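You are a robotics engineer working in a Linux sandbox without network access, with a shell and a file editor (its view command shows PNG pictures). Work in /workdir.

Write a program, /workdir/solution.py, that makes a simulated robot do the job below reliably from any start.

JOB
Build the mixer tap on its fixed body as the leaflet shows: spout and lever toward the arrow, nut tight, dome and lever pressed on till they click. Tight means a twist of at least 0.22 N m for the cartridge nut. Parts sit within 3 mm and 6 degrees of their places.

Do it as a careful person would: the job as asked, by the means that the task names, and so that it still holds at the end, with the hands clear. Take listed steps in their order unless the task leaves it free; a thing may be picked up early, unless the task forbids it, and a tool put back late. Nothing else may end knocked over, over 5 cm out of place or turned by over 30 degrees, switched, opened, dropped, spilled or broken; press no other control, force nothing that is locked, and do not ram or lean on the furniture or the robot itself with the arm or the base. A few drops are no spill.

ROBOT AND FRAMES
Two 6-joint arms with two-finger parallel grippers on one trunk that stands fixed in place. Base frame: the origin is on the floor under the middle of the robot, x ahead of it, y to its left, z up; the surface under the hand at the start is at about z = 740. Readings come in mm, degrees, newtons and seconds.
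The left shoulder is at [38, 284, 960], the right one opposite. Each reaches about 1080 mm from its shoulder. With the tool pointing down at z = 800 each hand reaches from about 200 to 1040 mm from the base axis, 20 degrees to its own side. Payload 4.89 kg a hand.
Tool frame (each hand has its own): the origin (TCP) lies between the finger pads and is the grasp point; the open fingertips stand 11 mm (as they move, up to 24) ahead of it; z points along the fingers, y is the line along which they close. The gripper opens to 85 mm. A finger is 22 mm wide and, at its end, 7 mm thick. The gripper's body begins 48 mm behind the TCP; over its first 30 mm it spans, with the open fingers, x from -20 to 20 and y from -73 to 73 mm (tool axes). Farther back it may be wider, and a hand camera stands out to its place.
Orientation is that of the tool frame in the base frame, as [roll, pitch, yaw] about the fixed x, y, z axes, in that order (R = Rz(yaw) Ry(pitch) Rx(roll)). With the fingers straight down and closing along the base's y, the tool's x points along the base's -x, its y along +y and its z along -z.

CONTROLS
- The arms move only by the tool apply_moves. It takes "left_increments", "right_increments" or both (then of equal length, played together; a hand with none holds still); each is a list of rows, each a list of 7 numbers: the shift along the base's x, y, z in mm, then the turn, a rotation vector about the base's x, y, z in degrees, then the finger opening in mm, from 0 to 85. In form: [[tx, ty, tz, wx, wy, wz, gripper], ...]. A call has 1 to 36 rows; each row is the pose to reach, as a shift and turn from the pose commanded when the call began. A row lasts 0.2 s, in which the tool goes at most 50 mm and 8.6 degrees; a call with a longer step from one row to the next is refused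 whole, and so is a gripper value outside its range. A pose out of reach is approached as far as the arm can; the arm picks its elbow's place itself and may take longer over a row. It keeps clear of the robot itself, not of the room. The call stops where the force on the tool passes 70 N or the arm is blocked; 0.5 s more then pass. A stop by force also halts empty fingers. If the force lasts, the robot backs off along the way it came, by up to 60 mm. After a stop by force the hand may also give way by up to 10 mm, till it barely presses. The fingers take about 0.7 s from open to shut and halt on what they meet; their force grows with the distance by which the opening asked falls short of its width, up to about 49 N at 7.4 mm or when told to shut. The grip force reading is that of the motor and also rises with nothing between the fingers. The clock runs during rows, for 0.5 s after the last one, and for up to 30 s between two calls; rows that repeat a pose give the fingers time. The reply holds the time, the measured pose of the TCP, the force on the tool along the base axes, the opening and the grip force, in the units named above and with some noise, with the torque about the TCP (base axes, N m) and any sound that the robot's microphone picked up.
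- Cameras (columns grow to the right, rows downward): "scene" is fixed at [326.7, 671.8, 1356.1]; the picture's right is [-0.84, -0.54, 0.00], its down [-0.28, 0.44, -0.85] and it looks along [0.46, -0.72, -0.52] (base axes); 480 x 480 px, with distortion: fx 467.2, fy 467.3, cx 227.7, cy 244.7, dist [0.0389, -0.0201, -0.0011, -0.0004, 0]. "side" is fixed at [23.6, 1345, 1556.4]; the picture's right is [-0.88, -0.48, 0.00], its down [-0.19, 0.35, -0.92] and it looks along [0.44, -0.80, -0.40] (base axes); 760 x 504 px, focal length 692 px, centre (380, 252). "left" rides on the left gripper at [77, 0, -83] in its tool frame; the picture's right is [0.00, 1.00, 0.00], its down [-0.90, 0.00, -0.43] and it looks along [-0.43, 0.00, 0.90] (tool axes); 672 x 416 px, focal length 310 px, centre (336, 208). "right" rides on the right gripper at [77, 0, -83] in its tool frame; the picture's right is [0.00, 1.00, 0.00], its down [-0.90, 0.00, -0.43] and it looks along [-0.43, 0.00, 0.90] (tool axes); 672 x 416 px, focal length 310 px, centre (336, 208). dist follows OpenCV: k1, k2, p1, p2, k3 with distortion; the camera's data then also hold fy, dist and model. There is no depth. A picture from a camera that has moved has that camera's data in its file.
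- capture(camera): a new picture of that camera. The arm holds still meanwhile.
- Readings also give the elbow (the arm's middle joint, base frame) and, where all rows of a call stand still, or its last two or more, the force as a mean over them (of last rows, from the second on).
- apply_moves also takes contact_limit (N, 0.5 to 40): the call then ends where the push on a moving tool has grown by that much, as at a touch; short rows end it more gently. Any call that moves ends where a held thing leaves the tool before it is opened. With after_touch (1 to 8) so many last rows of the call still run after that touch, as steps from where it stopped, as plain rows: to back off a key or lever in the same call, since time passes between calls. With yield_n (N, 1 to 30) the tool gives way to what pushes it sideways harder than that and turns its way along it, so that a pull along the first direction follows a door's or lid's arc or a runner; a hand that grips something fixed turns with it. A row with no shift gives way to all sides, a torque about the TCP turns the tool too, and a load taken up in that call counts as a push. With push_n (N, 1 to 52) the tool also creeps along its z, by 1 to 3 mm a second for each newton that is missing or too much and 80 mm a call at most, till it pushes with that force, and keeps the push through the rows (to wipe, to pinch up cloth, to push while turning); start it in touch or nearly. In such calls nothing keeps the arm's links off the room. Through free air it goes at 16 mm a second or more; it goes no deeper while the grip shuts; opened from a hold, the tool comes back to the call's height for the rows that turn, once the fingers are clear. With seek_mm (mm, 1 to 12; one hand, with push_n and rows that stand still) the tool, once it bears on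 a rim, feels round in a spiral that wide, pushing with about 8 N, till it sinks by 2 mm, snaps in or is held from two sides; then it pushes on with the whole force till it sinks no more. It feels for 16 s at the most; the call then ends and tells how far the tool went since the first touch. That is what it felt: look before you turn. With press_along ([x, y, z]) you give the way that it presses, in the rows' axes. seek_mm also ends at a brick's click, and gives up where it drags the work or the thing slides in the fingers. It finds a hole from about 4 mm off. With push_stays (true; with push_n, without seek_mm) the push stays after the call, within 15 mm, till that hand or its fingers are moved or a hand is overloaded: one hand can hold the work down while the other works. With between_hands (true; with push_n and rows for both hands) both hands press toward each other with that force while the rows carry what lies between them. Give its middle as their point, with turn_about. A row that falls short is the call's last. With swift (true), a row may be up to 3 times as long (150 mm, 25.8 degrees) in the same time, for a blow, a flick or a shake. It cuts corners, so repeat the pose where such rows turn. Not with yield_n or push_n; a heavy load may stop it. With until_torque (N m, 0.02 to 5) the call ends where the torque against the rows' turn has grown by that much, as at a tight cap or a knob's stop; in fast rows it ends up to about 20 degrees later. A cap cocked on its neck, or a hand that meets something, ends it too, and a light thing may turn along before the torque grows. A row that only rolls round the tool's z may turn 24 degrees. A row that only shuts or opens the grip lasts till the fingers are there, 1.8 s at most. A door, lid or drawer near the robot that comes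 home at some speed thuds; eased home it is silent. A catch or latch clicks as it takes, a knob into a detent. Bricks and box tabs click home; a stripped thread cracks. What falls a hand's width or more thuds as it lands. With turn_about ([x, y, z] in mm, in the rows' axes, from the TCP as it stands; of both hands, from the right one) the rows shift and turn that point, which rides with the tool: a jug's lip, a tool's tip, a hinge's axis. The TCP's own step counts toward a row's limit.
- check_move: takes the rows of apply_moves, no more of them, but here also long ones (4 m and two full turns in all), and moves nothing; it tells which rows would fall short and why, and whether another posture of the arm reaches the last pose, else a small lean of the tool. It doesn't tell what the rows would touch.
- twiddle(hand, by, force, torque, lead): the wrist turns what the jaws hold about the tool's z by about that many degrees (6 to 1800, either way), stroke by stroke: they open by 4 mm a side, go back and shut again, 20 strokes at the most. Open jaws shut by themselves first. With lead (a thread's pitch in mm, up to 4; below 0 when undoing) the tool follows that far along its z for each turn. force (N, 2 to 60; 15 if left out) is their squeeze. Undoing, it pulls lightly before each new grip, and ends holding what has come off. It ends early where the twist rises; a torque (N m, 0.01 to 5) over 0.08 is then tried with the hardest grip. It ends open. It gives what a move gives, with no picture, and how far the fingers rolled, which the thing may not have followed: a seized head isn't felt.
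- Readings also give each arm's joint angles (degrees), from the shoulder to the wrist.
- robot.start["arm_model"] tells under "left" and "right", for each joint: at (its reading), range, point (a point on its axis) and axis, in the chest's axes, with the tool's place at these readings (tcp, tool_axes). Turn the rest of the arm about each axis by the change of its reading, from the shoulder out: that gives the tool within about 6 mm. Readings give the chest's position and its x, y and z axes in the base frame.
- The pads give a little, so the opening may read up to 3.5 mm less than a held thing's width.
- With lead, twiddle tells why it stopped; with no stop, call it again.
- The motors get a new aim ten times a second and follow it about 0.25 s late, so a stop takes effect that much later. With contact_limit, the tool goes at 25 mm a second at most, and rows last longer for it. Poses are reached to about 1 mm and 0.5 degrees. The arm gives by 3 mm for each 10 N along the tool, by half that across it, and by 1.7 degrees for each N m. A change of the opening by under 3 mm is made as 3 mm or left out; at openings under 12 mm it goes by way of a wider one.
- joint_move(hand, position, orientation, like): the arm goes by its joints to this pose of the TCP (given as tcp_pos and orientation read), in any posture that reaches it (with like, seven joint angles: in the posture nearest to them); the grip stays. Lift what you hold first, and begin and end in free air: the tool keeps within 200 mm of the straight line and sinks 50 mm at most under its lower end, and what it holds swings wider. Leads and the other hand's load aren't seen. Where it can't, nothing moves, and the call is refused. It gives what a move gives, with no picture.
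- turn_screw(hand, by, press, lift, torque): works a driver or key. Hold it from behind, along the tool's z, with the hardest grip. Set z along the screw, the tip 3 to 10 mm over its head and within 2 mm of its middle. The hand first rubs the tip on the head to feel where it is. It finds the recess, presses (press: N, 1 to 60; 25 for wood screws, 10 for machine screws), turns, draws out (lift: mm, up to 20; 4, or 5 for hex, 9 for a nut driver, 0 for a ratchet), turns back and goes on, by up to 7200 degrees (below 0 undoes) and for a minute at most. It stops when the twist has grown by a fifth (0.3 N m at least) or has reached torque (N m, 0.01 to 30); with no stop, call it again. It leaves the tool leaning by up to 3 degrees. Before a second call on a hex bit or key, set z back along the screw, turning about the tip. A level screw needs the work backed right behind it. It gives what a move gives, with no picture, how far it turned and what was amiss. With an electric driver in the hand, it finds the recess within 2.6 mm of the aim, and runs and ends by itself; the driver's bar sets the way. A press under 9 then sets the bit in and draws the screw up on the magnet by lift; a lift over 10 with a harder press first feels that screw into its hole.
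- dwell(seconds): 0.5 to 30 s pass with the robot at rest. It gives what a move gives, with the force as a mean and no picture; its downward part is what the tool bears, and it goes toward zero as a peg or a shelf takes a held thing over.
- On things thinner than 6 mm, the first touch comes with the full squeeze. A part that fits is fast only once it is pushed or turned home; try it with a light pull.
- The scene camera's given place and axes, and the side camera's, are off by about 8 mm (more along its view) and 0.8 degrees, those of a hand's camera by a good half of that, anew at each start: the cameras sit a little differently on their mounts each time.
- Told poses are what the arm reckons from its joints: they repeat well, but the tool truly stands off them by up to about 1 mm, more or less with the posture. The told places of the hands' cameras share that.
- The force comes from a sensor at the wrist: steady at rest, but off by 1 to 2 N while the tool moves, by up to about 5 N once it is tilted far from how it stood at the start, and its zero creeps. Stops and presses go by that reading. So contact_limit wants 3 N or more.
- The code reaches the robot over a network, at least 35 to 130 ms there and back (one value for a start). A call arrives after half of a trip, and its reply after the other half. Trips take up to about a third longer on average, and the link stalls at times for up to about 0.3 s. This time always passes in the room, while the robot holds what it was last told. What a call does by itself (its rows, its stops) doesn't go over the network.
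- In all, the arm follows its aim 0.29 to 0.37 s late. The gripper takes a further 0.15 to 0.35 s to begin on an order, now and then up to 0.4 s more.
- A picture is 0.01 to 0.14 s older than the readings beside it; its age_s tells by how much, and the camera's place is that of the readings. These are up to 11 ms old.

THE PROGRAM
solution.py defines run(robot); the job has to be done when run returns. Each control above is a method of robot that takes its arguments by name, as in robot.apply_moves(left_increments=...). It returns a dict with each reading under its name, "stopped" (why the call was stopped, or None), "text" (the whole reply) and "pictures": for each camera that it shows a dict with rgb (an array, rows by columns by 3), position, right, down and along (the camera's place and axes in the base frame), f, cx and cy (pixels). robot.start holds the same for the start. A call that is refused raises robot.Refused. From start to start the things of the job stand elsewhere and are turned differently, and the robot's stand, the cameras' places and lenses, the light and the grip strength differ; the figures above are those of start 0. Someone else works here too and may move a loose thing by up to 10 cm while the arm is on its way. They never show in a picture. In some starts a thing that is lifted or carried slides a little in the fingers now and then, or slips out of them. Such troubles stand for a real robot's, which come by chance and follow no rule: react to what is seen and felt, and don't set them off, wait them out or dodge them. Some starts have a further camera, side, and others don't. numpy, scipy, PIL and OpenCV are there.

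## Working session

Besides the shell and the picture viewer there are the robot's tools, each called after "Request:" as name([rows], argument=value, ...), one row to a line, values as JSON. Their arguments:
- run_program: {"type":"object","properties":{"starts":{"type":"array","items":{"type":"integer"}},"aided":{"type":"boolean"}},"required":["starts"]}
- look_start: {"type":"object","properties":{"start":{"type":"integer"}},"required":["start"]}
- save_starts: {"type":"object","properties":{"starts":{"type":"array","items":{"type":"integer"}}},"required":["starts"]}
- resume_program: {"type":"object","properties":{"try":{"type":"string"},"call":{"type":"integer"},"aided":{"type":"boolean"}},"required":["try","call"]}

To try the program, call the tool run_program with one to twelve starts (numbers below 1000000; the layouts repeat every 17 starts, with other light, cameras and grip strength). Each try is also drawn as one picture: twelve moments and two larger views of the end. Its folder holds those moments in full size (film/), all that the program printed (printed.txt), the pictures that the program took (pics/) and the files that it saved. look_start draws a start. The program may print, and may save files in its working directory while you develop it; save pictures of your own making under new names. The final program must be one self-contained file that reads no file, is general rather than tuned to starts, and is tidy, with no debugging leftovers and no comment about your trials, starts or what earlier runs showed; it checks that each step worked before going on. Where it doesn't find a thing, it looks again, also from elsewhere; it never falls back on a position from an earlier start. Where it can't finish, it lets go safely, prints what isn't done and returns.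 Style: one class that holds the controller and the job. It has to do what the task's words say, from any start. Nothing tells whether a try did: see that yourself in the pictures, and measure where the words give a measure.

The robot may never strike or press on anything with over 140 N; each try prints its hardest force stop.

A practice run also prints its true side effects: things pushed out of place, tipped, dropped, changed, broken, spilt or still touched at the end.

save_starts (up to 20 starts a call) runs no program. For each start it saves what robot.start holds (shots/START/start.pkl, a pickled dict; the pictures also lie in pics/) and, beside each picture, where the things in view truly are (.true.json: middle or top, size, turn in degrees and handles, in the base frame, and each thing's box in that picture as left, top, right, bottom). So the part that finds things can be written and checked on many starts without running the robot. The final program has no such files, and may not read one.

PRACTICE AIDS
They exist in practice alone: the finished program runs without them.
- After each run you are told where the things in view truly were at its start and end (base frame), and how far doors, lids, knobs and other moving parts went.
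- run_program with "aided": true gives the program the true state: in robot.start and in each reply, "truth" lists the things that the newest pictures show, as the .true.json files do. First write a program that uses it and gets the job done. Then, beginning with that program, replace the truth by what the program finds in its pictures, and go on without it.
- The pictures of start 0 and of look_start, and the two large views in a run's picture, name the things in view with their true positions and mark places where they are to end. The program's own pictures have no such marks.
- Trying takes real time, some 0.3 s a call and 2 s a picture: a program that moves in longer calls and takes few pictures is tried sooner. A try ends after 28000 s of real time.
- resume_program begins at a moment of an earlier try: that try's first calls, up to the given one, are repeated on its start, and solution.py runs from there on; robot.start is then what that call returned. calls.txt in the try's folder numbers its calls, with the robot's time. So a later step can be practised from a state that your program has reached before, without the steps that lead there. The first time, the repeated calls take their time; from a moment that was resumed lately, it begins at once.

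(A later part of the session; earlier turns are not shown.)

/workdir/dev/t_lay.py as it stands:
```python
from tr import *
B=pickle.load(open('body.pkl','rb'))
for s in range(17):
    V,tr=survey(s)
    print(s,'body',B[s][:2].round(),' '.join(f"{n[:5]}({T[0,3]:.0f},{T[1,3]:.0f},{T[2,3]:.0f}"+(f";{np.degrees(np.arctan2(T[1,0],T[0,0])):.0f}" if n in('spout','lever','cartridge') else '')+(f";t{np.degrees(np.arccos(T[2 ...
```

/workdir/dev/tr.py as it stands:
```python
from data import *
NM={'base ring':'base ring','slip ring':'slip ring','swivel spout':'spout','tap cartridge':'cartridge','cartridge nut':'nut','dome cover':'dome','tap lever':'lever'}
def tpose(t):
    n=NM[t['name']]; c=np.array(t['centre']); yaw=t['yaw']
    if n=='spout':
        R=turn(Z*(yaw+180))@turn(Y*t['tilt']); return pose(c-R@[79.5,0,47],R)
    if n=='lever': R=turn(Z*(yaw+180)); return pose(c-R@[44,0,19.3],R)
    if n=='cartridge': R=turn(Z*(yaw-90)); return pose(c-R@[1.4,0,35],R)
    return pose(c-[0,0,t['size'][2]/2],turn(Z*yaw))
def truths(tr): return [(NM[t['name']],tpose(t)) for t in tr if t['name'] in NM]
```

```bash
cd /workdir/dev; python t_lay.py 2>&1 | cut -c1-330; for s in 54 57 56; do echo == $s; grep -n -A14 "take ('spout" ../runs/020_start$s/log.txt | cut -c1-200 | head -70; done
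```

```text
0 body [774. 120.] base (801,-38,761) cartr(675,-71,740;49) dome(923,13,740) lever(850,304,740;-31) nut(927,-81,740) slip (808,-123,761) slip (815,-208,761) spout(661,283,742;-70;t5) rest(808,-123;-85)  peg(810,450;-90) flet(1119,108;-88)
1 body [675. 219.] base (571,41,761) cartr(692,64,740;-18) dome(793,89,740) lever(871,295,740;-174) nut(786,-84,740) slip (541,-39,761) slip (511,-118,761) spout(508,326,741;3;t1) rest(541,-39;-111)  peg(710,550;-90) flet(1022,173;-92)
2 body [724. 219.] base (633,75,761) cartr(886,-75,740;178) dome(854,48,740) lever(874,390,740;-80) nut(873,181,740) slip (659,-6,761) slip (685,-87,761) spout(672,411,748;-123;t18) rest(659,-6;-72)  peg(760,550;-90) flet(1076,253;-87)
3 body [776. 170.] base (711,4,761) cartr(805,-280,740;-147) dome(887,-22,740) lever(690,359,740;-175) nut(923,238,740) slip (721,-81,761) slip (732,-165,761) spout(656,245,748;-76;t18) rest(721,-81;-83)  peg(810,500;-90) flet(1121,145;-86)
4 body [725. 220.] base (681,25,761) cartr(920,83,740;160) dome(828,64,740) lever(920,276,740;108) nut(837,186,740) slip (656,-56,761) slip (632,-138,761) spout(632,465,742;-74;t4) rest(656,-56;-107)  peg(760,550;-90) flet(1087,237;-90)
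5 body [724.  70.] base (714,-107,761) cartr(902,135,740;-148) dome(881,8,740) lever(929,255,740;174) nut(883,-125,740) slip (728,-191,761) slip (742,-275,761) spout(634,307,742;-42;t5) rest(728,-191;-81)  peg(760,400;-90) flet(1078,78;-91)
6 body [778.  69.] base (684,-101,761) cartr(876,-78,740;-90) dome(873,-182,740) lever(936,168,740;119) nut(826,-269,740) slip (705,-184,761) slip (726,-266,761) spout(784,273,748;-156;t18) rest(705,-184;-76)  peg(810,400;-90) flet(1119,21;-93)
7 body [725. 119.] base (704,-61,761) cartr(859,63,740;63) dome(903,-195,740) lever(884,281,740;-121) nut(557,-6,740) slip (718,-145,761) slip (732,-229,761) spout(557,433,748;-18;t18) rest(718,-145;-81)  peg(696,451;-107) flet(1073,106;-92)
8 body [725. 120.] base (623,-25,761) cartr(867,33,740;-69) dome(860,-64,740) lever(856,204,740;74) nut(799,-209,740) slip (658,-102,761) slip (693,-180,761) spout(734,289,748;135;t18) rest(658,-102;-65)  peg(760,450;-90) flet(1083,147;-90)
9 body [726. 171.] base (651,9,761) cartr(753,346,740;19) dome(779,-78,740) lever(914,313,740;109) nut(731,-299,740) slip (662,-75,761) slip (674,-160,761) spout(595,255,748;-75;t18) rest(662,-75;-82)  peg(760,500;-90) flet(979,45;-95)
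10 body [673. 220.] base (555,61,761) cartr(742,88,740;142) dome(879,-185,740) lever(766,446,740;169) nut(723,-110,740) slip (540,-23,761) slip (524,-106,761) spout(713,702,745;-96;t11) rest(540,-23;-101)  peg(688,580;-109) flet(1008,203;-90)
11 body [774. 120.] base (628,-53,761) cartr(637,208,740;-101) dome(908,-149,740) lever(931,355,740;-153) nut(612,116,740) slip (676,-123,761) slip (724,-193,761) spout(682,278,748;176;t18) rest(676,-123;-56)  peg(688,389;-70) flet(1100,3;-89)
12 body [675. 219.] base (665,57,761) cartr(802,-154,740;-149) dome(817,110,740) lever(797,201,740;75) nut(832,-11,740) slip (676,-27,761) slip (687,-111,761) spout(694,589,745;-98;t10) rest(676,-27;-82)  peg(690,463;-113) flet(1017,229;-87)
13 body [725. 219.] base (581,105,761) cartr(823,54,740;55) dome(853,-80,740) lever(784,441,740;-67) nut(831,232,740) slip (611,26,761) slip (641,-54,761) spout(769,599,760;-17;t2) rest(611,26;-69)  peg(823,582;-107) flet(1071,187;-93)
14 body [777. 121.] base (668,-35,761) cartr(898,-4,740;13) dome(844,-134,740) lever(820,319,740;12) nut(926,115,740) slip (700,-113,761) slip (732,-192,761) spout(777,499,760;-4;t2) rest(700,-113;-68)  peg(833,495;-93) flet(1136,102;-90)
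15 body [775. 219.] base (702,80,761) cartr(920,132,740;-75) dome(969,-10,740) lever(786,453,740;-151) nut(859,-176,740) slip (672,1,761) slip (642,-79,761) spout(723,582,760;-5;t2) rest(672,1;-111)  peg(779,577;-95) flet(1101,288;-94)
16 body [775. 221.] base (654,27,761) cartr(693,176,740;111) dome(885,-170,740) lever(916,394,740;-122) nut(818,58,740) slip (671,-56,761) slip (688,-140,761) spout(786,662,760;-95;t22) rest(671,-56;-79)  peg(875,570;-86) flet(1071,279;-90)
== 54
43:take ('spout',) [95] t=213 cpu=62
44-   plan left (659.9,234.2,784.6|t19.2 y104.3) direct=True
45-   follow_up x1 pic[30] q0.62 d[ 0.47 -0.21  0.22 -0.25 -0.12  0.13] -> (657.2,246.3,748.6|t19.0 y-75.6)
46-   colour 0.40
47-   follow_up x1 pic[31] q0.59 d[-0.61  0.13  0.72 -0.27 -0.32  0.24] -> (656.6,246.4,749.3|t18.6 y-75.3)
48-   colour 0.41
49-   shut w52.8 f37.3
50-present ('spout',) [104] t=229 cpu=63
51-     spout [658.3, 234.6, 836.7] 36.7 [0.1, 0.6, -2.1] [0.0, 0.1, -0.02]
52-   [106] left {} [685.8, 225.0, 889.6] F[-0.6, 0.0, 0.1] w43.2   stopped in row 9 (left hand): the held thing left the tool; the commanded p
53-Trying again: the spout left the fingers.
54-map_table () [106] t=234 cpu=63
55-   body (776.8,170.2,778.0|t0.0 y90.0) upper slip ring(732.1,-165.4,761.0|t0.0 y-0.0) nut(924.5,238.7,740.0|t0.0 y10.5) lever(691.4,359.0,740.0|t0.0 y-175.0) dome(889.1,-22.6,740.0|t0.0 y0.0) cartr
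56:take ('spout',) [149] t=323 cpu=102
57-   plan left (591.5,231.2,780.3|t19.1 y107.8) direct=True
58-   follow_up x1 pic[49] q0.25 d[-2.94 -2.49  0.    0.04 -0.04  2.64] -> (583.9,240.4,744.0|t19.2 y-69.6)
59-Trying again: the spout is not where it was seen.
60-map_table () [153] t=360 cpu=103
61-   body (776.8,170.2,778.0|t0.0 y90.0) upper slip ring(732.2,-165.6,761.0|t0.0 y-0.0) nut(924.4,238.7,740.0|t0.0 y9.3) lever(691.3,359.1,740.0|t0.0 y-175.2) dome(889.0,-22.5,740.0|t0.0 y-0.0) cartr
62:take ('spout',) [196] t=449 cpu=141
63-Trying again: no hand has room at the spout.
64-Not done: spout
65-END t=486 cpu=141 pics=66 troubles=3
== 57
39:take ('spout',) [90] t=201 cpu=58
40-   plan left (773.1,268.0,785.2|t18.5 y-155.7) direct=True
41-   follow_up x1 pic[30] q0.58 d[ 0.18  0.19 -0.05 -0.08  0.18 -0.  ] -> (784.4,273.2,748.7|t18.4 y-155.7)
42-   colour 0.72
43-   follow_up x1 pic[31] q0.53 d[-1.35 -0.73  0.36  0.09  0.11 -0.06] -> (783.1,272.5,749.1|t18.3 y-155.8)
44-   colour 0.67
45-   shut w52.8 f43.8
46-present ('spout',) [99] t=217 cpu=59
47-     spout [771.8, 267.3, 836.4] 43.7 [-0.4, 0.1, -2.7] [0.03, -0.17, -0.02]
48-     spout [815.8, 28.0, 910.3] 44.1 [0.8, 1.7, -3.4] [-0.4, 0.12, 0.0]
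49-     spout [815.8, 28.1, 910.8] 43.2 [1.0, 1.5, -3.2] [-0.38, 0.15, 0.0]
50-   best_fit x28 pic[32] q0.44 d[-5.64 -0.27 -0.07  0.   -8.17  0.06] -> (-1.6,-0.3,38.3|t20.2 y0.1)
51-   measure_tap x1 pic[32] q0.58 d[-1.24  0.3  -0.    0.    0.    0.  ] -> (775.1,69.4,778.0|t0.0 y90.3)
52-     spout [815.6, 28.7, 917.8] 43.2 [0.5, 0.3, -3.5] [-0.18, 0.07, 0.0]
53-     spout [775.2, 56.8, 909.0] 43.5 [0.5, 1.7, -2.6] [-0.43, 0.06, 0.02]
--
96:take ('spout',) [174] t=370 cpu=111
97-   plan left (600.9,65.3,784.8|t18.5 y-88.6) direct=True
98-   follow_up x1 pic[56] q0.51 d[ 0.47  0.43  0.13 -0.2   0.14 -0.03] -> (602.1,53.5,748.5|t18.7 y91.4)
99-   colour 0.49
100-   follow_up x1 pic[57] q0.61 d[ 0.04 -0.12  0.91  0.02  0.06  0.18] -> (602.1,53.4,749.4|t18.7 y91.6)
101-   colour 0.40
102-   shut w53.2 f43.9
103-present ('spout',) [184] t=420 cpu=112
104-     spout [601.3, 65.0, 837.0] 43.7 [0.6, 0.7, -3.7] [-0.26, 0.09, -0.03]
105-     spout [733.6, 109.6, 910.7] 43.9 [0.8, 0.5, -3.1] [-0.23, 0.11, 0.0]
106-   measure_hold x1 pic[58] q0.60 d[ 0.11 -0.67  0.   -0.01  0.27 -0.52] -> (0.1,-0.7,38.4|t0.3 y179.5)
107-   measure_tap x1 pic[58] q0.60 d[ 1.04  0.44 -0.    0.    0.   -0.  ] -> (775.9,69.8,778.0|t0.0 y90.3)
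108-     spout [774.9, 69.1, 910.9] 43.2 [0.6, 0.6, -2.9] [-0.23, 0.08, 0.0]
109-   measure_hold x1 pic[59] q0.62 d[ 0.14  0.09 -0.02 -0.01  0.19  0.06] -> (0.2,-0.6,38.4|t0.5 y179.5)
110-   measure_tap x1 pic[58, 59] q0.60 d[-0.04  0.03 -0.    0.    0.   -0.  ] -> (775.8,69.9,778.0|t0.0 y90.3)
--
160:take ('spout',) [264] t=574 cpu=155
161-   plan left (598.6,72.2,785.2|t18.8 y-90.2) direct=True
162-   follow_up x1 pic[82] q0.55 d[-0.17 -0.2   0.13 -0.12  0.12 -0.26] -> (598.8,59.6,749.0|t18.9 y89.6)
163-   colour 0.45
164-   follow_up x1 pic[83] q0.58 d[0.65 0.1  0.8  0.17 0.21 0.27] -> (599.5,59.7,749.8|t18.8 y89.9)
165-   colour 0.40
166-   shut w53.2 f43.7
167-present ('spout',) [274] t=624 cpu=156
168-     spout [598.4, 71.6, 837.2] 43.3 [0.6, 0.1, -4.2] [-0.19, 0.11, -0.03]
169-     spout [735.1, 109.6, 911.2] 43.7 [-0.1, 0.7, -2.9] [-0.24, -0.02, -0.01]
170-   measure_hold x1 pic[84] q0.61 d[ 0.38 -0.68 -0.09 -0.01 -0.41 -0.19] -> (0.4,-0.7,38.3|t0.4 y179.8)
171-   measure_tap x1 pic[84] q0.59 d[-0.02  0.09 -0.    0.    0.   -0.  ] -> (776.0,69.9,778.0|t0.0 y90.3)
172-     spout [774.5, 69.8, 910.8] 43.3 [0.2, 0.8, -2.9] [-0.26, 0.03, 0.01]
173-   measure_hold x1 pic[85] q0.62 d[ 0.22  0.04 -0.06 -0.01  0.23  0.07] -> (0.6,-0.6,38.3|t0.2 y179.9)
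174-   measure_tap x1 pic[84, 85] q0.61 d[-0.05  0.05 -0.    0.    0.   -0.  ] -> (775.9,69.9,778.0|t0.0 y90.3)
== 56
58:take ('spout',) [166] t=392 cpu=101
59-   plan left (636.6,303.3,780.8|t4.3 y137.0) direct=True
60-   follow_up x1 pic[52] q0.45 d[ 0.49  0.36  0.07 -0.01 -0.01  0.94] -> (634.5,305.2,742.6|t4.3 y-42.0)
61-   colour 0.72
62-   follow_up x1 pic[53] q0.44 d[-0.78  0.4   0.41  0.1   0.22  0.32] -> (633.8,305.6,743.0|t4.6 y-41.7)
63-   colour 0.74
64-   shut w53.1 f38.3
65-present ('spout',) [174] t=407 cpu=102
66-     spout [637.4, 302.8, 832.6] 38.6 [0.2, -0.5, -4.2] [0.17, 0.14, -0.01]
67-     spout [686.1, 108.8, 910.5] 38.3 [-0.3, 0.1, -3.8] [-0.19, -0.04, 0.0]
68-     spout [686.2, 108.9, 910.6] 37.6 [-0.3, 0.1, -4.2] [-0.19, -0.05, 0.0]
69-   measure_hold x1 pic[54] q0.62 d[ 1.19  0.01 -0.27 -0.01  0.32  0.08] -> (1.2,0.0,38.1|t0.3 y-179.9)
70-   measure_tap x1 pic[54] q0.60 d[-0.75  0.23 -0.   -0.   -0.   -0.  ] -> (725.0,69.6,778.0|t0.0 y90.1)
71-     spout [725.9, 69.6, 911.2] 38.1 [-0.4, -0.2, -3.7] [-0.15, -0.05, 0.0]
72-   measure_hold x1 pic[55] q0.58 d[ 0.42  0.11 -0.13 -0.01  0.55  0.17] -> (1.6,0.1,38.0|t0.9 y-179.7)
--
114:take ('spout',) [248] t=563 cpu=164
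115-   plan left (561.7,32.5,785.0|t18.5 y-90.3) direct=True
116-   follow_up x1 pic[78] q0.51 d[ 0.14  0.06  0.06 -0.01  0.04  0.16] -> (562.1,20.3,748.6|t18.5 y89.9)
117-   colour 0.42
118-   follow_up x1 pic[79] q0.45 d[ 0.04  0.06  0.21 -0.09 -0.15  0.72] -> (562.2,20.4,748.8|t18.6 y90.6)
119-   colour 0.39
120-   shut w53.1 f37.9
121-present ('spout',) [258] t=614 cpu=165
122-     spout [562.1, 32.4, 837.3] 38.3 [-0.3, -0.9, -4.1] [-0.11, -0.04, -0.01]
123-     spout [685.0, 108.6, 911.1] 37.8 [-0.2, -0.6, -3.4] [-0.1, -0.04, 0.0]
124-   measure_hold x1 pic[80] q0.57 d[ 0.47 -0.01 -0.77 -0.   -1.16  1.18] -> (0.5,-0.0,37.6|t1.2 y-178.8)
125-   measure_tap x1 pic[80] q0.61 d[ 0.47  0.17 -0.   -0.   -0.   -0.  ] -> (724.8,69.6,778.0|t0.0 y90.1)
126-     spout [725.6, 70.3, 909.8] 38.2 [-0.6, -0.3, -3.5] [-0.14, -0.09, -0.01]
127-   measure_hold x1 pic[81] q0.54 d[-0.02  0.04 -0.16 -0.   -0.18 -0.38] -> (0.5,0.0,37.5|t1.3 y-179.2)
128-   measure_tap x1 pic[80, 81] q0.60 d[-0.04 -0.01  0.   -0.   -0.   -0.  ] -> (724.8,69.5,778.0|t0.0 y90.1)
```

View /workdir/runs/020_start54/film.png

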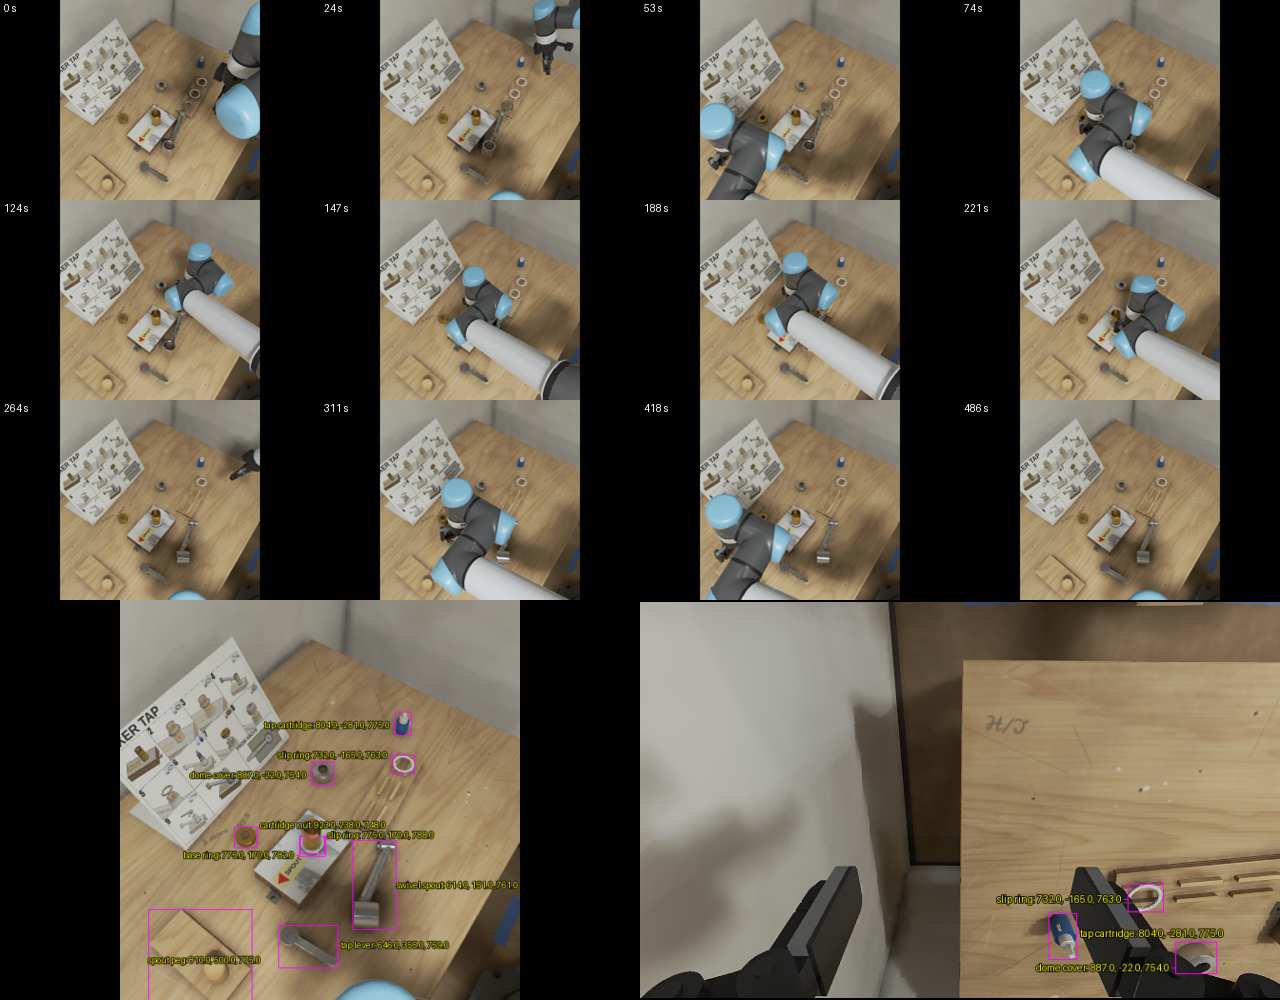

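```bash
cd /workdir/runs; for d in 019_start51 019_start52 020_start5[3-8]; do echo "== $d"; grep -E "^present|^put_down|measure_hold|best_fit x28|left the|Trying|shut w" $d/log.txt | cut -c1-130 | awk '/^present|^put_down/{name=$0; n=0; next} /shut/{s=$0; next} /measure_hold|best_fit/{n++; if(n==1) print substr(name,1,32), s, $0; next} {print}' | sed 's/  */ /g; s/measure_hold x1//' | cut -c1-175; done
```

```text
== 019_start51
== 019_start52
== 020_start53
present ('base ring',) [48] t=12 shut w58.0 f34.0  pic[20] q0.69 d[ 1.2 -0.06 -0.18 -0. -0.68 -0.06] -> (1.2,-0.1,16.4|t0.7 y119.9)
present ('lower slip ring',) [73 shut w53.2 f26.0  pic[26] q0.69 d[ 0.14 0.14 -0.08 -0. -1.03 -0.02] -> (0.1,0.1,17.3|t1.0 y110.0)
Trying again: the spout is not where it was seen.
present ('spout',) [151] t=350 c shut w53.2 f41.1  pic[51] q0.61 d[-2.67 0.01 -0.1 -0. -6.72 0.05] -> (-2.7,0.0,38.3|t6.7 y0.0)
present ('upper slip ring',) [17 shut w53.2 f26.1  pic[57] q0.71 d[ 0.65 0.03 0.02 -0. -0.06 -0. ] -> (0.6,0.0,17.4|t0.1 y-70.0)
put_down () [205] t=446 cpu=103 shut w9.2 f43.4  pic[64] q0.68 d[-0.78 0.2 0.04 -0. -1.64 -0.79] -> (10.8,0.2,78.3|t6.4 y-0.8)
present ('cartridge',) [234] t=5 shut w8.8 f44.2  pic[72] q0.77 d[-0.64 -0.19 0.03 0. -1.34 -0.49] -> (-0.6,-0.2,77.8|t1.3 y89.5)
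present ('nut',) [268] t=567 cpu shut w49.2 f44.0  pic[79] q0.72 d[ 0.94 0.16 -0.15 -0. -0.63 0.17] -> (0.9,0.2,23.7|t0.6 y-134.8)
present ('dome',) [296] t=726 cp shut w56.0 f37.8  pic[85] q0.56 d[ 1.37 0.26 -0.74 -0. 0.26 0.1 ] -> (1.4,0.3,22.1|t0.3 y-129.9)
present ('lever',) [329] t=782 c shut w43.5 f39.5  pic[91] q0.62 d[ 0.29 0.04 -0.26 -0. 1.83 0.36] -> (0.3,0.0,24.7|t1.8 y0.4)
== 020_start54
present ('base ring',) [48] t=13 shut w58.0 f23.7  pic[20] q0.68 d[ 0.17 -0.12 -0.13 -0. -1.26 -0.05] -> (0.2,-0.1,16.5|t1.3 y109.9)
present ('lower slip ring',) [72 shut w53.2 f22.8  pic[26] q0.49 d[ 0.33 -0.07 -0.02 -0. 3.22 -0.01] -> (0.3,-0.1,17.4|t3.2 y100.0)
 [106] left {} [685.8, 225.0, 889.6] F[-0.6, 0.0, 0.1] w43.2 stopped in row 9 (left hand): the held thing left the tool; the c
Trying again: the spout left the fingers.
Trying again: the spout is not where it was seen.
Trying again: no hand has room at the spout.
== 020_start55
present ('base ring',) [49] t=13 shut w58.0 f24.0  pic[20] q0.53 d[ 0.66 -0.18 -0.04 0. -0.96 0.04] -> (0.7,-0.2,16.5|t1.0 y-120.0)
present ('lower slip ring',) [73 shut w53.2 f23.8  pic[26] q0.55 d[ 0.92 -0.09 0.07 -0. -0.75 -0.01] -> (0.9,-0.1,17.5|t0.7 y-110.0)
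present ('spout',) [99] t=214 cp shut w53.2 f38.3 best_fit x28 pic[32] q0.55 d[-1.67 -0.04 0.09 -0. -3.26 0.08] -> (2.3,-0.0,38.5|t8.7 y-179.9)
present ('upper slip ring',) [12 shut w53.2 f23.7  pic[38] q0.55 d[ 0.2 -0.04 0.03 0. -0.23 0. ] -> (0.2,-0.0,17.4|t0.2 y-110.0)
put_down () [154] t=311 cpu=69 shut w9.2 f40.9  pic[45] q0.53 d[-0.59 -0.01 0.04 -0. -1.96 -0.21] -> (20.5,-0.0,77.1|t14.0 y-90.2)
present ('cartridge',) [182] t=3 shut w8.8 f40.5  pic[53] q0.67 d[-0.66 0.14 0.05 -0. -1.69 -0.5 ] -> (-0.7,0.1,77.8|t1.7 y-0.5)
present ('nut',) [215] t=423 cpu shut w49.1 f40.4  pic[60] q0.64 d[ 0.64 -0.07 0.15 0. -0.34 -1.26] -> (0.6,-0.1,24.0|t0.3 y-16.3)
present ('dome',) [245] t=586 cp shut w55.6 f33.8  pic[66] q0.60 d[ 0.6 -0.19 -0.41 0. -0.01 -0. ] -> (0.6,-0.2,22.4|t0.0 y180.0)
present ('lever',) [279] t=643 c shut w43.5 f34.7  pic[72] q0.45 d[ 0.22 -0.21 0.02 0. 0.68 0.54] -> (0.2,-0.2,25.0|t0.7 y0.5)
== 020_start56
present ('base ring',) [49] t=13 shut w58.0 f24.1  pic[20] q0.60 d[ 0.7 0.15 -0.03 -0. -2.63 0.03] -> (0.7,0.1,16.6|t2.6 y110.0)
put_down () [77] t=180 cpu=57 shut w52.9 f20.4  pic[26] q0.70 d[-0.12 0.23 -0.14 -0. -1.45 -0.14] -> (-0.1,0.2,17.3|t1.5 y99.9)
Trying again: the lower slip ring is not where it was seen.
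present ('lower slip ring',) [14 shut w53.6 f24.5  pic[48] q0.56 d[ 0.84 0.06 -0.04 0. -0.91 0.04] -> (0.8,0.1,20.7|t0.9 y-130.0)
present ('spout',) [174] t=407 c shut w53.1 f38.3  pic[54] q0.62 d[ 1.19 0.01 -0.27 -0.01 0.32 0.08] -> (1.2,0.0,38.1|t0.3 y-179.9)
present ('spout',) [186] t=425 c shut w53.1 f38.3 best_fit x28 pic[57] q0.35 d[ 4.07 0.75 0.06 -0. 7.92 0.35] -> (11.3,0.8,37.4|t37.4 y-179.8)
Trying again: the spout does not go on.
put_down () [197] t=457 cpu=122 shut w53.1 f38.3  pic[60] q0.51 d[ 0.21 0.07 0.06 0. 1.2 -0.08] -> (15.2,0.5,33.5|t44.2 y-179.6)
present ('spout',) [258] t=614 c shut w53.1 f37.9  pic[80] q0.57 d[ 0.47 -0.01 -0.77 -0. -1.16 1.18] -> (0.5,-0.0,37.6|t1.2 y-178.8)
put_down () [284] t=664 cpu=168 shut w52.9 f24.3  pic[86] q0.73 d[-0.3 0.35 -0.05 -0. -0.2 -0.01] -> (-0.3,0.3,17.4|t0.2 y-80.0)
 [303] left {} [580.6, -180.8, 805.1] F[0.0, -0.2, -0.8] w47.1 stopped in row 6 (left hand): the held thing left the tool; the
Trying again: the upper slip ring left the fingers.
present ('upper slip ring',) [35 shut w53.6 f23.9  pic[108] q0.60 d[ 1.07 0.05 -0. 0. -0.17 0.01] -> (1.1,0.1,20.7|t0.2 y-20.0)
put_down () [388] t=888 cpu=198 shut w8.7 f40.6  pic[115] q0.56 d[-0.47 -0.34 -0.01 0. -0.82 1.02] -> (-12.1,-0.3,78.2|t8.8 y1.0)
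present ('cartridge',) [416] t=9 shut w9.2 f41.1  pic[123] q0.71 d[-0.94 0.17 0.03 -0.01 -0.15 -1.7 ] -> (-0.9,0.2,77.8|t0.1 y88.3)
Trying again: the nut is not where it was seen.
put_down () [510] t=1145 cpu=227 shut w49.2 f40.9  pic[150] q0.74 d[ 0.86 0.3 -0.34 -0. -1.45 0.27] -> (0.9,0.3,23.6|t1.4 y15.3)
present ('nut',) [531] t=1191 cp shut w49.2 f41.0  pic[154] q0.57 d[ 0.58 0.09 -0.1 -0. -1.25 -0.41] -> (0.6,0.1,23.8|t1.2 y14.6)
put_down () [561] t=1358 cpu=232 shut w55.2 f34.5  pic[160] q0.46 d[ 0.83 0.24 -0.49 -0. -0.25 -0.13] -> (-3.7,0.2,23.2|t8.3 y20.1)
 [580] left {} [654.0, 27.7, 896.7] F[0.0, -0.5, -1.5] w46.5 stopped in row 11 (left hand): the held thing left the tool; the 
Trying again: the dome left the fingers.
present ('dome',) [635] t=1526 c shut w55.2 f39.7 best_fit x28 pic[182] q0.54 d[ 2.62 0.24 0.67 -0. -0.02 -0. ] -> (2.6,0.2,19.5|t0.0 y150.0)
present ('lever',) [669] t=1591 shut w43.7 f37.2  pic[188] q0.47 d[-0.03 0.04 -0.08 -0. -2.13 1.24] -> (-0.0,0.0,24.9|t2.1 y1.2)
== 020_start57
present ('base ring',) [49] t=13 shut w57.5 f27.8  pic[20] q0.60 d[ 0.77 -0.76 -0.07 0. -1.91 0.02] -> (0.8,-0.8,16.5|t1.9 y120.0)
present ('lower slip ring',) [74 shut w53.5 f27.5  pic[26] q0.59 d[-0.34 -0.52 -0.09 0. -0.66 0.01] -> (-0.3,-0.5,17.3|t0.7 y110.0)
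present ('spout',) [99] t=217 cp shut w52.8 f43.8 best_fit x28 pic[32] q0.44 d[-5.64 -0.27 -0.07 0. -8.17 0.06] -> (-1.6,-0.3,38.3|t20.2 y0.1)
present ('spout',) [112] t=243 c shut w52.8 f43.8 measure_hold x28 pic[35] q0.45 d[-0.52 -0.01 0. -0. -0.68 -0.06] -> (-2.6,-1.2,38.5|t21.6 y1.1)
Trying again: the spout does not go on.
put_down () [123] t=264 cpu=74 shut w52.8 f43.8  pic[38] q0.50 d[-0.1 0.02 -0. -0. -0.16 -0.01] -> (-2.1,-1.2,38.6|t21.1 y1.1)
present ('spout',) [184] t=420 c shut w53.2 f43.9  pic[58] q0.60 d[ 0.11 -0.67 0. -0.01 0.27 -0.52] -> (0.1,-0.7,38.4|t0.3 y179.5)
present ('spout',) [197] t=441 c shut w53.2 f43.9  pic[61] q0.63 d[-2.11 0.25 0.13 -0.01 -1.79 -0.93] -> (0.3,-0.6,38.5|t0.9 y179.4)
Trying again: the spout does not go on.
put_down () [213] t=466 cpu=114 shut w53.2 f43.9  pic[64] q0.63 d[-1.69 0.25 0.07 -0.01 -1.35 -0.64] -> (0.7,-0.6,38.5|t1.7 y179.7)
present ('spout',) [274] t=624 c shut w53.2 f43.7  pic[84] q0.61 d[ 0.38 -0.68 -0.09 -0.01 -0.41 -0.19] -> (0.4,-0.7,38.3|t0.4 y179.8)
put_down () [311] t=689 cpu=159 shut w53.5 f27.5  pic[90] q0.72 d[ 0.32 -0.27 -0.11 -0. -0.38 -0.03] -> (0.3,-0.3,17.3|t0.4 y-80.0)
present ('upper slip ring',) [32 shut w53.5 f28.0  pic[93] q0.61 d[ 0.3 -0.56 0.02 0. -0.67 0.07] -> (0.3,-0.6,20.7|t0.7 y-79.9)
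put_down () [359] t=783 cpu=163 shut w8.8 f46.8  pic[100] q0.83 d[-0.09 -0.38 0.05 0. -0.68 -0.32] -> (-0.1,-0.4,77.8|t0.7 y-0.3)
present ('cartridge',) [389] t=8 shut w8.8 f46.5  pic[108] q0.55 d[-0.45 -0.56 0.02 -0. -0.76 -0.2 ] -> (-0.4,-0.6,77.8|t0.8 y-0.2)
put_down () [428] t=920 cpu=170 shut w49.2 f46.1  pic[115] q0.74 d[ 0.56 -0.22 -0.22 -0. -0.99 0.4 ] -> (0.6,-0.2,23.7|t1.0 y-104.6)
Trying again: the nut is not where it was seen.
 [506] left {} [526.6, -83.0, 815.7] F[0.9, 0.5, -0.5] w38.0 stopped in row 7 (left hand): the held thing left the tool; the c
Trying again: the nut left the fingers.
present ('nut',) [562] t=1238 cp shut w49.2 f46.6  pic[159] q0.58 d[ 0.03 -0.57 -0.04 0. -1.53 -0.96] -> (0.0,-0.6,23.9|t1.5 y14.0)
 [595] right {} [872.6, -182.9, 815.4] F[0.3, 0.0, 1.3] w46.0 stopped in row 7 (right hand): the held thing left the tool; the
Trying again: the dome left the fingers.
put_down () [651] t=1549 cpu=244 shut w56.0 f40.4  pic[184] q0.66 d[ 1.12 -0.3 -0.87 -0.01 0.24 0.12] -> (1.1,-0.3,21.9|t0.2 y70.1)
present ('dome',) [671] t=1594 c shut w56.0 f39.8  pic[187] q0.52 d[ 0.87 -0.6 -0.65 -0. -0.39 -0.03] -> (0.9,-0.6,22.1|t0.4 y70.0)
put_down () [705] t=1655 cpu=249 shut w43.5 f43.1  pic[193] q0.69 d[ 1.34 -0.52 -0.19 -0. 0.12 0.73] -> (5.9,-0.5,25.7|t8.1 y0.7)
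present ('lever',) [723] t=1689 shut w43.5 f41.5  pic[196] q0.52 d[ 0.12 -0.64 -0.15 -0. 0.95 0.07] -> (0.1,-0.6,24.9|t0.9 y0.1)
== 020_start58
present ('base ring',) [48] t=12 shut w57.9 f31.5  pic[20] q0.66 d[ 1.13 0.03 -0.11 -0. -0.59 -0.01] -> (1.1,0.0,16.5|t0.6 y110.0)
present ('lower slip ring',) [73 shut w53.1 f24.6  pic[26] q0.66 d[ 0.77 0.18 0.06 -0. -0.34 -0.01] -> (0.8,0.2,17.5|t0.3 y100.0)
Trying again: the spout is not where it was seen.
present ('spout',) [155] t=353 c shut w53.1 f38.2  pic[51] q0.51 d[ 1.85 0.08 0.11 -0. 1.17 0.23] -> (1.8,0.1,38.5|t1.2 y-179.8)
present ('spout',) [178] t=387 c shut w53.1 f38.2  pic[54] q0.65 d[-0.29 -0.01 0.15 -0. -0.3 -0.4 ] -> (2.1,0.1,38.8|t4.0 y179.9)
put_down () [204] t=436 cpu=103 shut w52.8 f24.7  pic[60] q0.70 d[ 0.59 -0.05 0.02 0. -0.08 0.01] -> (0.6,-0.0,17.4|t0.1 y-80.0)
Trying again: the upper slip ring is not where it was seen.grep: 019_start51/log.txt: No such file or directory
grep: 019_start52/log.txt: No such file or directory
```

```bash
cd /workdir/runs; sed -n '/take (.upper slip ring/,$p' 020_start58/log.txt | cut -c1-260; tail -32 020_start58/calls.txt | cut -c1-220; cat 020_start58/printed.txt
```

```text
take ('upper slip ring',) [193] t=412 cpu=102
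   plan right (731.9,-229.8,778.4|t0.0 y-80.0) direct=False
   follow_up x1 pic[58] q0.56 d[-0.37  0.8   0.    0.    0.    0.  ] -> (731.6,-229.0,761.0|t0.0 y0.0)
   colour 0.98
   follow_up x1 pic[59] q0.67 d[0.15 0.07 0.01 0.01 0.   0.01] -> (731.7,-228.9,761.0|t0.0 y0.0)
   colour 0.98
   shut w52.8 f24.7
put_down () [204] t=436 cpu=103
   measure_hold x1 pic[60] q0.70 d[ 0.59 -0.05  0.02  0.   -0.08  0.01] -> (0.6,-0.0,17.4|t0.1 y-80.0)
   [210] right {'contact_limit': 4} [559.3, -179.2, 760.7] F[-0.5, 0.3, 1.5] w52.8   stopped in row 6 (right hand): the force on the tool changed by as much as 
   down (479.8,480.2,1029.7|t0.4 y-179.9) (559.4,-179.7,760.4|t0.3 y-80.1)
take ('upper slip ring',) [211] t=449 cpu=103
   plan left (560.0,-180.0,760.7|t0.0 y-130.1) direct=True
   follow_up x1 pic[61] q0.68 d[ 0.11  1.39  0.   -0.   -0.    0.  ] -> (560.1,-178.6,740.0|t0.0 y-0.1)
   colour 0.96
   follow_up x1 pic[62] q0.64 d[-0.63 -0.24  0.01  0.   -0.   -0.  ] -> (559.5,-178.9,740.0|t0.0 y-0.1)
   colour 0.98
Trying again: the fingers did not shut on the upper slip ring.
map_table () [223] t=477 cpu=104
   body (725.6,120.9,778.0|t0.0 y90.2) nut(556.3,-6.8,740.0|t0.0 y1.7) dome(904.0,-195.7,740.0|t0.0 y-0.0) lever(883.8,281.4,740.0|t0.0 y-121.2) upper slip ring(559.7,-180.5,740.0|t0.0 y0.0) cartridge(860.2,63.4,740.0|t0.0 y-114.6)
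take ('upper slip ring',) [269] t=572 cpu=133
   plan left (559.7,-180.5,760.7|t0.0 y-80.0) direct=True
   follow_up x1 pic[80] q0.64 d[ 0.62  1.69  0.    0.    0.   -0.  ] -> (560.3,-178.9,740.0|t0.0 y-0.0)
   colour 0.97
   follow_up x1 pic[81] q0.64 d[ 0.17 -0.79  0.    0.   -0.   -0.  ] -> (560.5,-179.6,740.0|t0.0 y-0.0)
   colour 0.97
Trying again: the fingers did not shut on the upper slip ring.
map_table () [279] t=618 cpu=134
   body (725.6,120.9,778.0|t0.0 y90.2) nut(556.4,-6.9,740.0|t0.0 y1.5) dome(903.7,-195.8,740.0|t0.0 y0.0) lever(883.4,281.1,740.0|t0.0 y-121.3) cartridge(860.0,63.7,740.0|t0.0 y-112.8) upper slip ring(565.0,-180.7,761.0|t0.0 y0.0)
take ('upper slip ring',) [323] t=711 cpu=159
   plan left (565.0,-180.7,778.4|t0.0 y-20.0) direct=True
   follow_up x1 pic[99] q0.27 d[ 4.31 -1.52 -0.   -0.   -0.   -0.  ] -> (569.3,-182.2,761.0|t0.0 y0.0)
Trying again: the upper slip ring is not where it was seen.
Not done: upper slip ring
END t=750 cpu=160 pics=99 troubles=4
300 663.5 s capture
301 667.5 s apply_moves
302 667.5 s capture
303 671.5 s apply_moves
304 671.5 s capture
305 675.8 s apply_moves
306 675.8 s capture
307 679.8 s apply_moves
308 679.9 s capture
309 683.3 s apply_moves
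310 683.4 s capture
311 686.8 s apply_moves
312 686.8 s capture
313 690.8 s apply_moves
314 690.9 s capture
315 694.5 s apply_moves
316 694.6 s capture
317 699.4 s apply_moves
318 700.5 s apply_moves
319 700.5 s capture
320 705.4 s apply_moves
321 710.1 s apply_moves
322 711.0 s apply_moves
323 711.1 s capture
324 733.0 s apply_moves
325 734.7 s apply_moves
326 739.5 s apply_moves
327 741.4 s apply_moves
328 741.4 s capture
329 743.0 s apply_moves
330 747.7 s apply_moves
331 750.5 s apply_moves
Trying again: the spout is not where it was seen.
Trying again: the fingers did not shut on the upper slip ring.
Trying again: the fingers did not shut on the upper slip ring.
Trying again: the upper slip ring is not where it was seen.
Not done: upper slip ring
END t=750 cpu=160 pics=99 troubles=4
```

```bash
cd /workdir/runs; sed -n '/take (.spout/,/take (.upper/p' 020_start56/log.txt | cut -c1-200 | head -60; sed -n '/take (.spout/,/take (.upper/p' 020_start58/log.txt | cut -c1-200 | tail -62
```

```text
take ('spout',) [166] t=392 cpu=101
   plan left (636.6,303.3,780.8|t4.3 y137.0) direct=True
   follow_up x1 pic[52] q0.45 d[ 0.49  0.36  0.07 -0.01 -0.01  0.94] -> (634.5,305.2,742.6|t4.3 y-42.0)
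   colour 0.72
   follow_up x1 pic[53] q0.44 d[-0.78  0.4   0.41  0.1   0.22  0.32] -> (633.8,305.6,743.0|t4.6 y-41.7)
   colour 0.74
   shut w53.1 f38.3
present ('spout',) [174] t=407 cpu=102
     spout [637.4, 302.8, 832.6] 38.6 [0.2, -0.5, -4.2] [0.17, 0.14, -0.01]
     spout [686.1, 108.8, 910.5] 38.3 [-0.3, 0.1, -3.8] [-0.19, -0.04, 0.0]
     spout [686.2, 108.9, 910.6] 37.6 [-0.3, 0.1, -4.2] [-0.19, -0.05, 0.0]
   measure_hold x1 pic[54] q0.62 d[ 1.19  0.01 -0.27 -0.01  0.32  0.08] -> (1.2,0.0,38.1|t0.3 y-179.9)
   measure_tap x1 pic[54] q0.60 d[-0.75  0.23 -0.   -0.   -0.   -0.  ] -> (725.0,69.6,778.0|t0.0 y90.1)
     spout [725.9, 69.6, 911.2] 38.1 [-0.4, -0.2, -3.7] [-0.15, -0.05, 0.0]
   measure_hold x1 pic[55] q0.58 d[ 0.42  0.11 -0.13 -0.01  0.55  0.17] -> (1.6,0.1,38.0|t0.9 y-179.7)
   measure_tap x1 pic[54, 55] q0.59 d[-0.05 -0.02  0.   -0.    0.   -0.  ] -> (725.0,69.6,778.0|t0.0 y90.1)
     spout [726.1, 69.5, 911.4] 38.3 [0.0, -0.3, -3.6] [-0.12, 0.0, 0.02]
     spout [726.1, 69.5, 911.3] 38.2 [0.0, -0.8, -3.7] [-0.05, 0.0, 0.01]
   force [ 0.  -0.8 -3.7] z 911.3
     spout [726.1, 70.0, 905.0] 37.6 [-0.2, -0.2, -2.3] [-0.07, -0.04, 0.02]
   [183] left {'contact_limit': 5} [726.1, 70.0, 905.0] F[-0.2, -0.2, -2.3] w52.9   stopped in row 4 (left hand): the force on the tool changed by as much as w
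     spout [726.1, 69.9, 905.0] 38.5 [-1.3, 0.3, 3.5] [0.03, -0.04, 0.04]
     spout [726.1, 69.9, 905.0] 38.4 [-1.2, 0.2, 3.4] [0.04, -0.02, 0.04]
   force [-1.2  0.2  3.4] z 905.0
   best_fit x28 pic[56] q0.59 d[ 5.59 -0.1  -0.61  0.    4.62 -0.4 ] -> (7.2,0.0,37.4|t17.5 y179.9)
   lower False left 76.9 at (725.3,64.3,866.9|t16.2 y90.9)
present ('spout',) [186] t=425 cpu=108
     spout [726.4, 70.0, 912.3] 38.0 [0.0, -0.8, -4.4] [-0.04, -0.02, 0.0]
     spout [686.1, 102.4, 922.9] 38.0 [0.8, -0.1, -3.3] [-0.16, 0.08, 0.06]
   best_fit x28 pic[57] q0.35 d[ 4.07  0.75  0.06 -0.    7.92  0.35] -> (11.3,0.8,37.4|t37.4 y-179.8)
   measure_tap x1 pic[57] q0.64 d[-0.16 -0.07 -0.   -0.   -0.    0.  ] -> (724.8,69.5,778.0|t0.0 y90.1)
     spout [726.6, 55.0, 909.1] 38.2 [0.7, 0.4, -2.8] [-0.28, 0.05, 0.1]
   best_fit x28 pic[58] q0.46 d[ 2.97 -0.53 -0.11 -0.    3.41 -0.11] -> (14.2,0.2,33.3|t40.8 y-179.9)
   measure_tap x1 pic[57, 58] q0.49 d[-0.44 -0.12  0.   -0.    0.   -0.  ] -> (724.4,69.4,778.0|t0.0 y90.1)
     spout [725.9, 57.0, 908.8] 38.0 [0.8, -0.4, -2.7] [-0.19, 0.03, 0.12]
     spout [725.9, 57.1, 908.7] 38.5 [0.8, -0.4, -2.6] [-0.2, 0.04, 0.11]
   force [ 0.8 -0.4 -2.6] z 908.7
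     spout [724.8, 57.3, 865.5] 38.3 [2.8, -3.1, -9.3] [0.0, 0.0, 0.18]
   [194] left {'contact_limit': 5} [724.8, 57.3, 865.5] F[2.8, -3.1, -9.3] w52.9   stopped in row 13 (left hand): the force on the tool changed by as much as 
     spout [725.3, 57.7, 867.0] 38.5 [0.8, -0.4, -0.8] [-0.12, 0.06, 0.13]
     spout [725.3, 57.7, 867.0] 38.0 [0.9, -0.4, -0.8] [-0.1, 0.07, 0.17]
   force [ 0.9 -0.4 -0.8] z 867.0
   measure_hold x1 pic[59] q0.46 d[0.75 0.14 0.11 0.   2.14 0.33] -> (15.0,0.4,33.4|t43.0 y-179.6)
   lower False left 41.5 at (724.1,68.9,831.5|t1.9 y89.5)
Trying again: the spout does not go on.
put_down () [197] t=457 cpu=122
     spout [725.8, 58.0, 905.1] 38.3 [0.9, 0.0, -3.3] [-0.17, 0.06, 0.11]
     spout [725.0, 57.7, 906.2] 37.7 [1.0, -0.2, -3.0] [-0.18, 0.06, 0.13]
   measure_hold x1 pic[60] q0.51 d[ 0.21  0.07  0.06  0.    1.2  -0.08] -> (15.2,0.5,33.5|t44.2 y-179.6)
     spout [561.1, 17.9, 837.1] 38.3 [0.8, -0.3, -3.5] [-0.12, 0.07, 0.09]
     spout [561.7, 18.4, 793.5] 38.0 [0.5, -0.3, -3.0] [-0.16, 0.02, 0.06]
     spout [562.0, 18.1, 785.0] 38.4 [0.5, -0.6, -1.6] [-0.07, 0.05, 0.05]
   [203] left {'contact_limit': 4} [562.0, 18.1, 785.0] F[0.5, -0.6, -1.6] w52.9   stopped in row 9 (left hand): the force on the tool changed by as much as w
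   down (561.0,18.7,784.9|t26.2 y-89.9) (479.9,-450.2,1029.8|t0.3 y-180.0)
map_table () [204] t=472 cpu=123
   body (724.4,69.4,778.0|t0.0 y90.1) upper slip ring(742.2,-274.7,761.0|t0.0 y0.0) nut(883.8,-125.2,740.0|t0.0 y19.1) lever(930.1,254.2,740.0|t0.0 y173.5) dome(882.5,7.3,740.0|t0.0 y0.0) spout(562.0,
take ('spout',) [248] t=563 cpu=164
   plan left (561.7,32.5,785.0|t18.5 y-90.3) direct=True
   follow_up x1 pic[78] q0.51 d[ 0.14  0.06  0.06 -0.01  0.04  0.16] -> (562.1,20.3,748.6|t18.5 y89.9)
   colour 0.42
   body (725.6,120.8,778.0|t0.0 y90.2) upper slip ring(731.9,-229.8,761.0|t0.0 y-0.0) nut(556.4,-7.0,740.0|t0.0 y1.7) lever(883.6,281.2,740.0|t0.0 y-121.3) dome(903.9,-195.6,740.0|t0.0 y-0.0) cartridg
take ('spout',) [145] t=306 cpu=98
   plan left (568.8,429.8,784.7|t18.5 y162.4) direct=True
   follow_up x1 pic[49] q0.52 d[-0.18 -0.22  0.15 -0.03  0.06 -0.23] -> (557.1,433.5,748.4|t18.5 y-17.9)
   colour 0.42
   follow_up x1 pic[50] q0.44 d[ 0.08  0.35  0.55  0.04 -0.15  0.62] -> (557.2,433.9,748.9|t18.4 y-17.2)
   colour 0.47
   shut w53.1 f38.2
present ('spout',) [155] t=353 cpu=99
     spout [568.2, 429.8, 836.4] 38.2 [0.4, 0.2, -4.3] [0.03, 0.23, 0.0]
     spout [684.4, 159.0, 910.2] 38.2 [0.5, 0.6, -3.7] [-0.27, 0.08, 0.0]
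   measure_hold x1 pic[51] q0.51 d[ 1.85  0.08  0.11 -0.    1.17  0.23] -> (1.8,0.1,38.5|t1.2 y-179.8)
   measure_tap x1 pic[51] q0.56 d[-0.58  0.11 -0.    0.   -0.   -0.  ] -> (725.1,120.9,778.0|t0.0 y90.2)
     spout [724.9, 121.9, 911.1] 38.7 [0.0, 0.5, -3.0] [-0.23, 0.03, -0.02]
   measure_hold x1 pic[52] q0.53 d[ 0.18 -0.05  0.01 -0.    0.2  -0.08] -> (2.0,0.0,38.5|t1.4 y-179.8)
   measure_tap x1 pic[51, 52] q0.62 d[ 0.12  0.12 -0.    0.   -0.   -0.  ] -> (725.2,121.0,778.0|t0.0 y90.2)
     spout [724.2, 121.3, 911.1] 38.5 [-0.2, 0.8, -3.3] [-0.29, -0.01, -0.02]
     spout [724.3, 121.3, 911.1] 38.1 [0.0, 0.6, -3.4] [-0.26, 0.02, -0.02]
   force [ 0.   0.6 -3.4] z 911.1
     spout [724.7, 120.8, 882.5] 38.6 [0.2, -0.3, -3.4] [-0.2, 0.05, 0.0]
   [163] left {'contact_limit': 5} [724.7, 120.8, 882.5] F[0.2, -0.3, -3.4] w52.8   stopped in row 10 (left hand): the force on the tool changed by as much as 
     spout [724.6, 120.7, 880.2] 38.5 [1.9, -3.5, -2.2] [-0.22, 0.02, 0.02]
     spout [724.6, 120.7, 880.1] 38.2 [1.8, -3.1, -2.5] [-0.27, 0.0, 0.02]
   force [ 1.8 -3.1 -2.5] z 880.1
     spout [724.7, 120.5, 879.1] 38.8 [1.1, -0.7, -3.3] [-0.13, 0.13, 0.0]
     spout [724.8, 119.9, 873.0] 38.1 [0.3, 0.3, -3.6] [-0.26, 0.05, -0.01]
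   [167] left {'contact_limit': 5} [724.8, 119.9, 873.0] F[0.3, 0.3, -3.6] w52.8   stopped in row 4 (left hand): the force on the tool changed by as much as w
     spout [724.6, 120.0, 872.4] 38.3 [0.8, -2.4, 0.0] [-0.21, 0.05, 0.0]
     spout [724.6, 119.9, 872.3] 38.5 [0.7, -2.4, -0.1] [-0.08, 0.09, 0.08]
   force [ 0.7 -2.4 -0.1] z 872.3
     spout [724.6, 119.9, 872.1] 38.4 [0.8, -2.5, -0.7] [-0.17, -0.02, -0.06]
     spout [724.8, 119.9, 867.2] 38.1 [0.3, 0.0, -3.6] [-0.23, 0.05, 0.0]
   [171] left {'contact_limit': 5} [724.8, 119.9, 867.2] F[0.3, 0.0, -3.6] w52.8   stopped in row 3 (left hand): the force on the tool changed by as much as w
     spout [724.6, 119.8, 866.2] 38.1 [1.3, -2.7, -1.1] [-0.19, 0.05, -0.01]
     spout [724.6, 119.8, 865.8] 38.4 [1.4, -3.5, -1.6] [0.11, -0.02, -0.03]
   force [ 1.4 -3.5 -1.6] z 865.8
     spout [724.8, 119.8, 864.5] 38.4 [0.4, 0.0, -3.7] [-0.16, 0.07, -0.02]
     spout [725.0, 119.6, 861.2] 38.4 [0.9, 0.3, -2.6] [-0.04, 0.08, 0.0]
   [175] left {'contact_limit': 5} [725.0, 119.6, 861.2] F[0.9, 0.3, -2.6] w52.8   stopped in row 3 (left hand): the force on the tool changed by as much as w
     spout [725.0, 119.6, 861.2] 38.4 [-0.4, 0.7, 3.6] [0.0, 0.12, 0.03]
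     spout [725.0, 119.6, 861.2] 38.4 [-0.4, 0.8, 3.3] [-0.02, 0.07, -0.02]
   force [-0.4  0.8  3.3] z 861.2
   measure_hold x1 pic[53] q0.64 d[0.39 0.07 0.16 0.   2.93 0.2 ] -> (2.4,0.1,38.7|t4.3 y-179.6)
   lower False left 31.9 at (725.4,119.1,821.9|t2.5 y90.1)
present ('spout',) [178] t=387 cpu=100
     spout [724.8, 119.7, 907.4] 38.2 [0.5, 0.5, -3.9] [-0.24, 0.08, 0.0]
     spout [684.2, 159.4, 914.7] 38.6 [0.4, -0.1, -3.4] [-0.16, 0.1, 0.01]
   measure_hold x1 pic[54] q0.65 d[-0.29 -0.01  0.15 -0.   -0.3  -0.4 ] -> (2.1,0.1,38.8|t4.0 y179.9)
   measure_tap x1 pic[54] q0.59 d[-0.2 -0.6 -0.   0.  -0.  -0. ] -> (725.0,120.4,778.0|t0.0 y90.2)
     spout [724.6, 119.7, 911.4] 38.7 [0.0, 0.1, -3.4] [-0.18, 0.03, -0.01]
   measure_hold x1 pic[55] q0.67 d[ 0.1   0.01 -0.02  0.    0.19  0.58] -> (2.2,0.1,38.8|t4.2 y-179.5)
   measure_tap x1 pic[54, 55] q0.57 d[ 0.15 -0.07 -0.    0.   -0.   -0.  ] -> (725.1,120.4,778.0|t0.0 y90.2)
     spout [723.9, 119.2, 911.3] 38.8 [-0.1, 0.1, -2.9] [-0.19, 0.04, 0.0]
     spout [724.0, 119.1, 911.4] 38.2 [-0.3, 0.1, -3.0] [-0.19, -0.01, -0.01]
   force [-0.3  0.1 -3. ] z 911.4
     spout [724.7, 118.7, 829.8] 38.7 [0.8, -0.5, -1.4] [-0.15, 0.14, 0.0]
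   measure_hold x1 pic[56] q0.56 d[ 0.64  0.08 -0.04 -0.    1.29  0.91] -> (2.9,0.2,38.8|t5.5 y-178.6)
   lower True left 0.5 at (725.1,119.9,790.5|t1.1 y88.9)
   measure_tap x1 pic[57] q0.64 d[ 0.44  0.57 -0.   -0.    0.   -0.  ] -> (725.6,120.9,778.0|t0.0 y90.2)
   best_fit x2 pic[57] q0.37 d[-0.   -0.   -1.83 -0.    0.    0.36] -> (725.6,120.9,788.2|t0.0 y90.6)
   ON TAP spout [-1.83  0.36]
take ('upper slip ring',) [193] t=412 cpu=102
```

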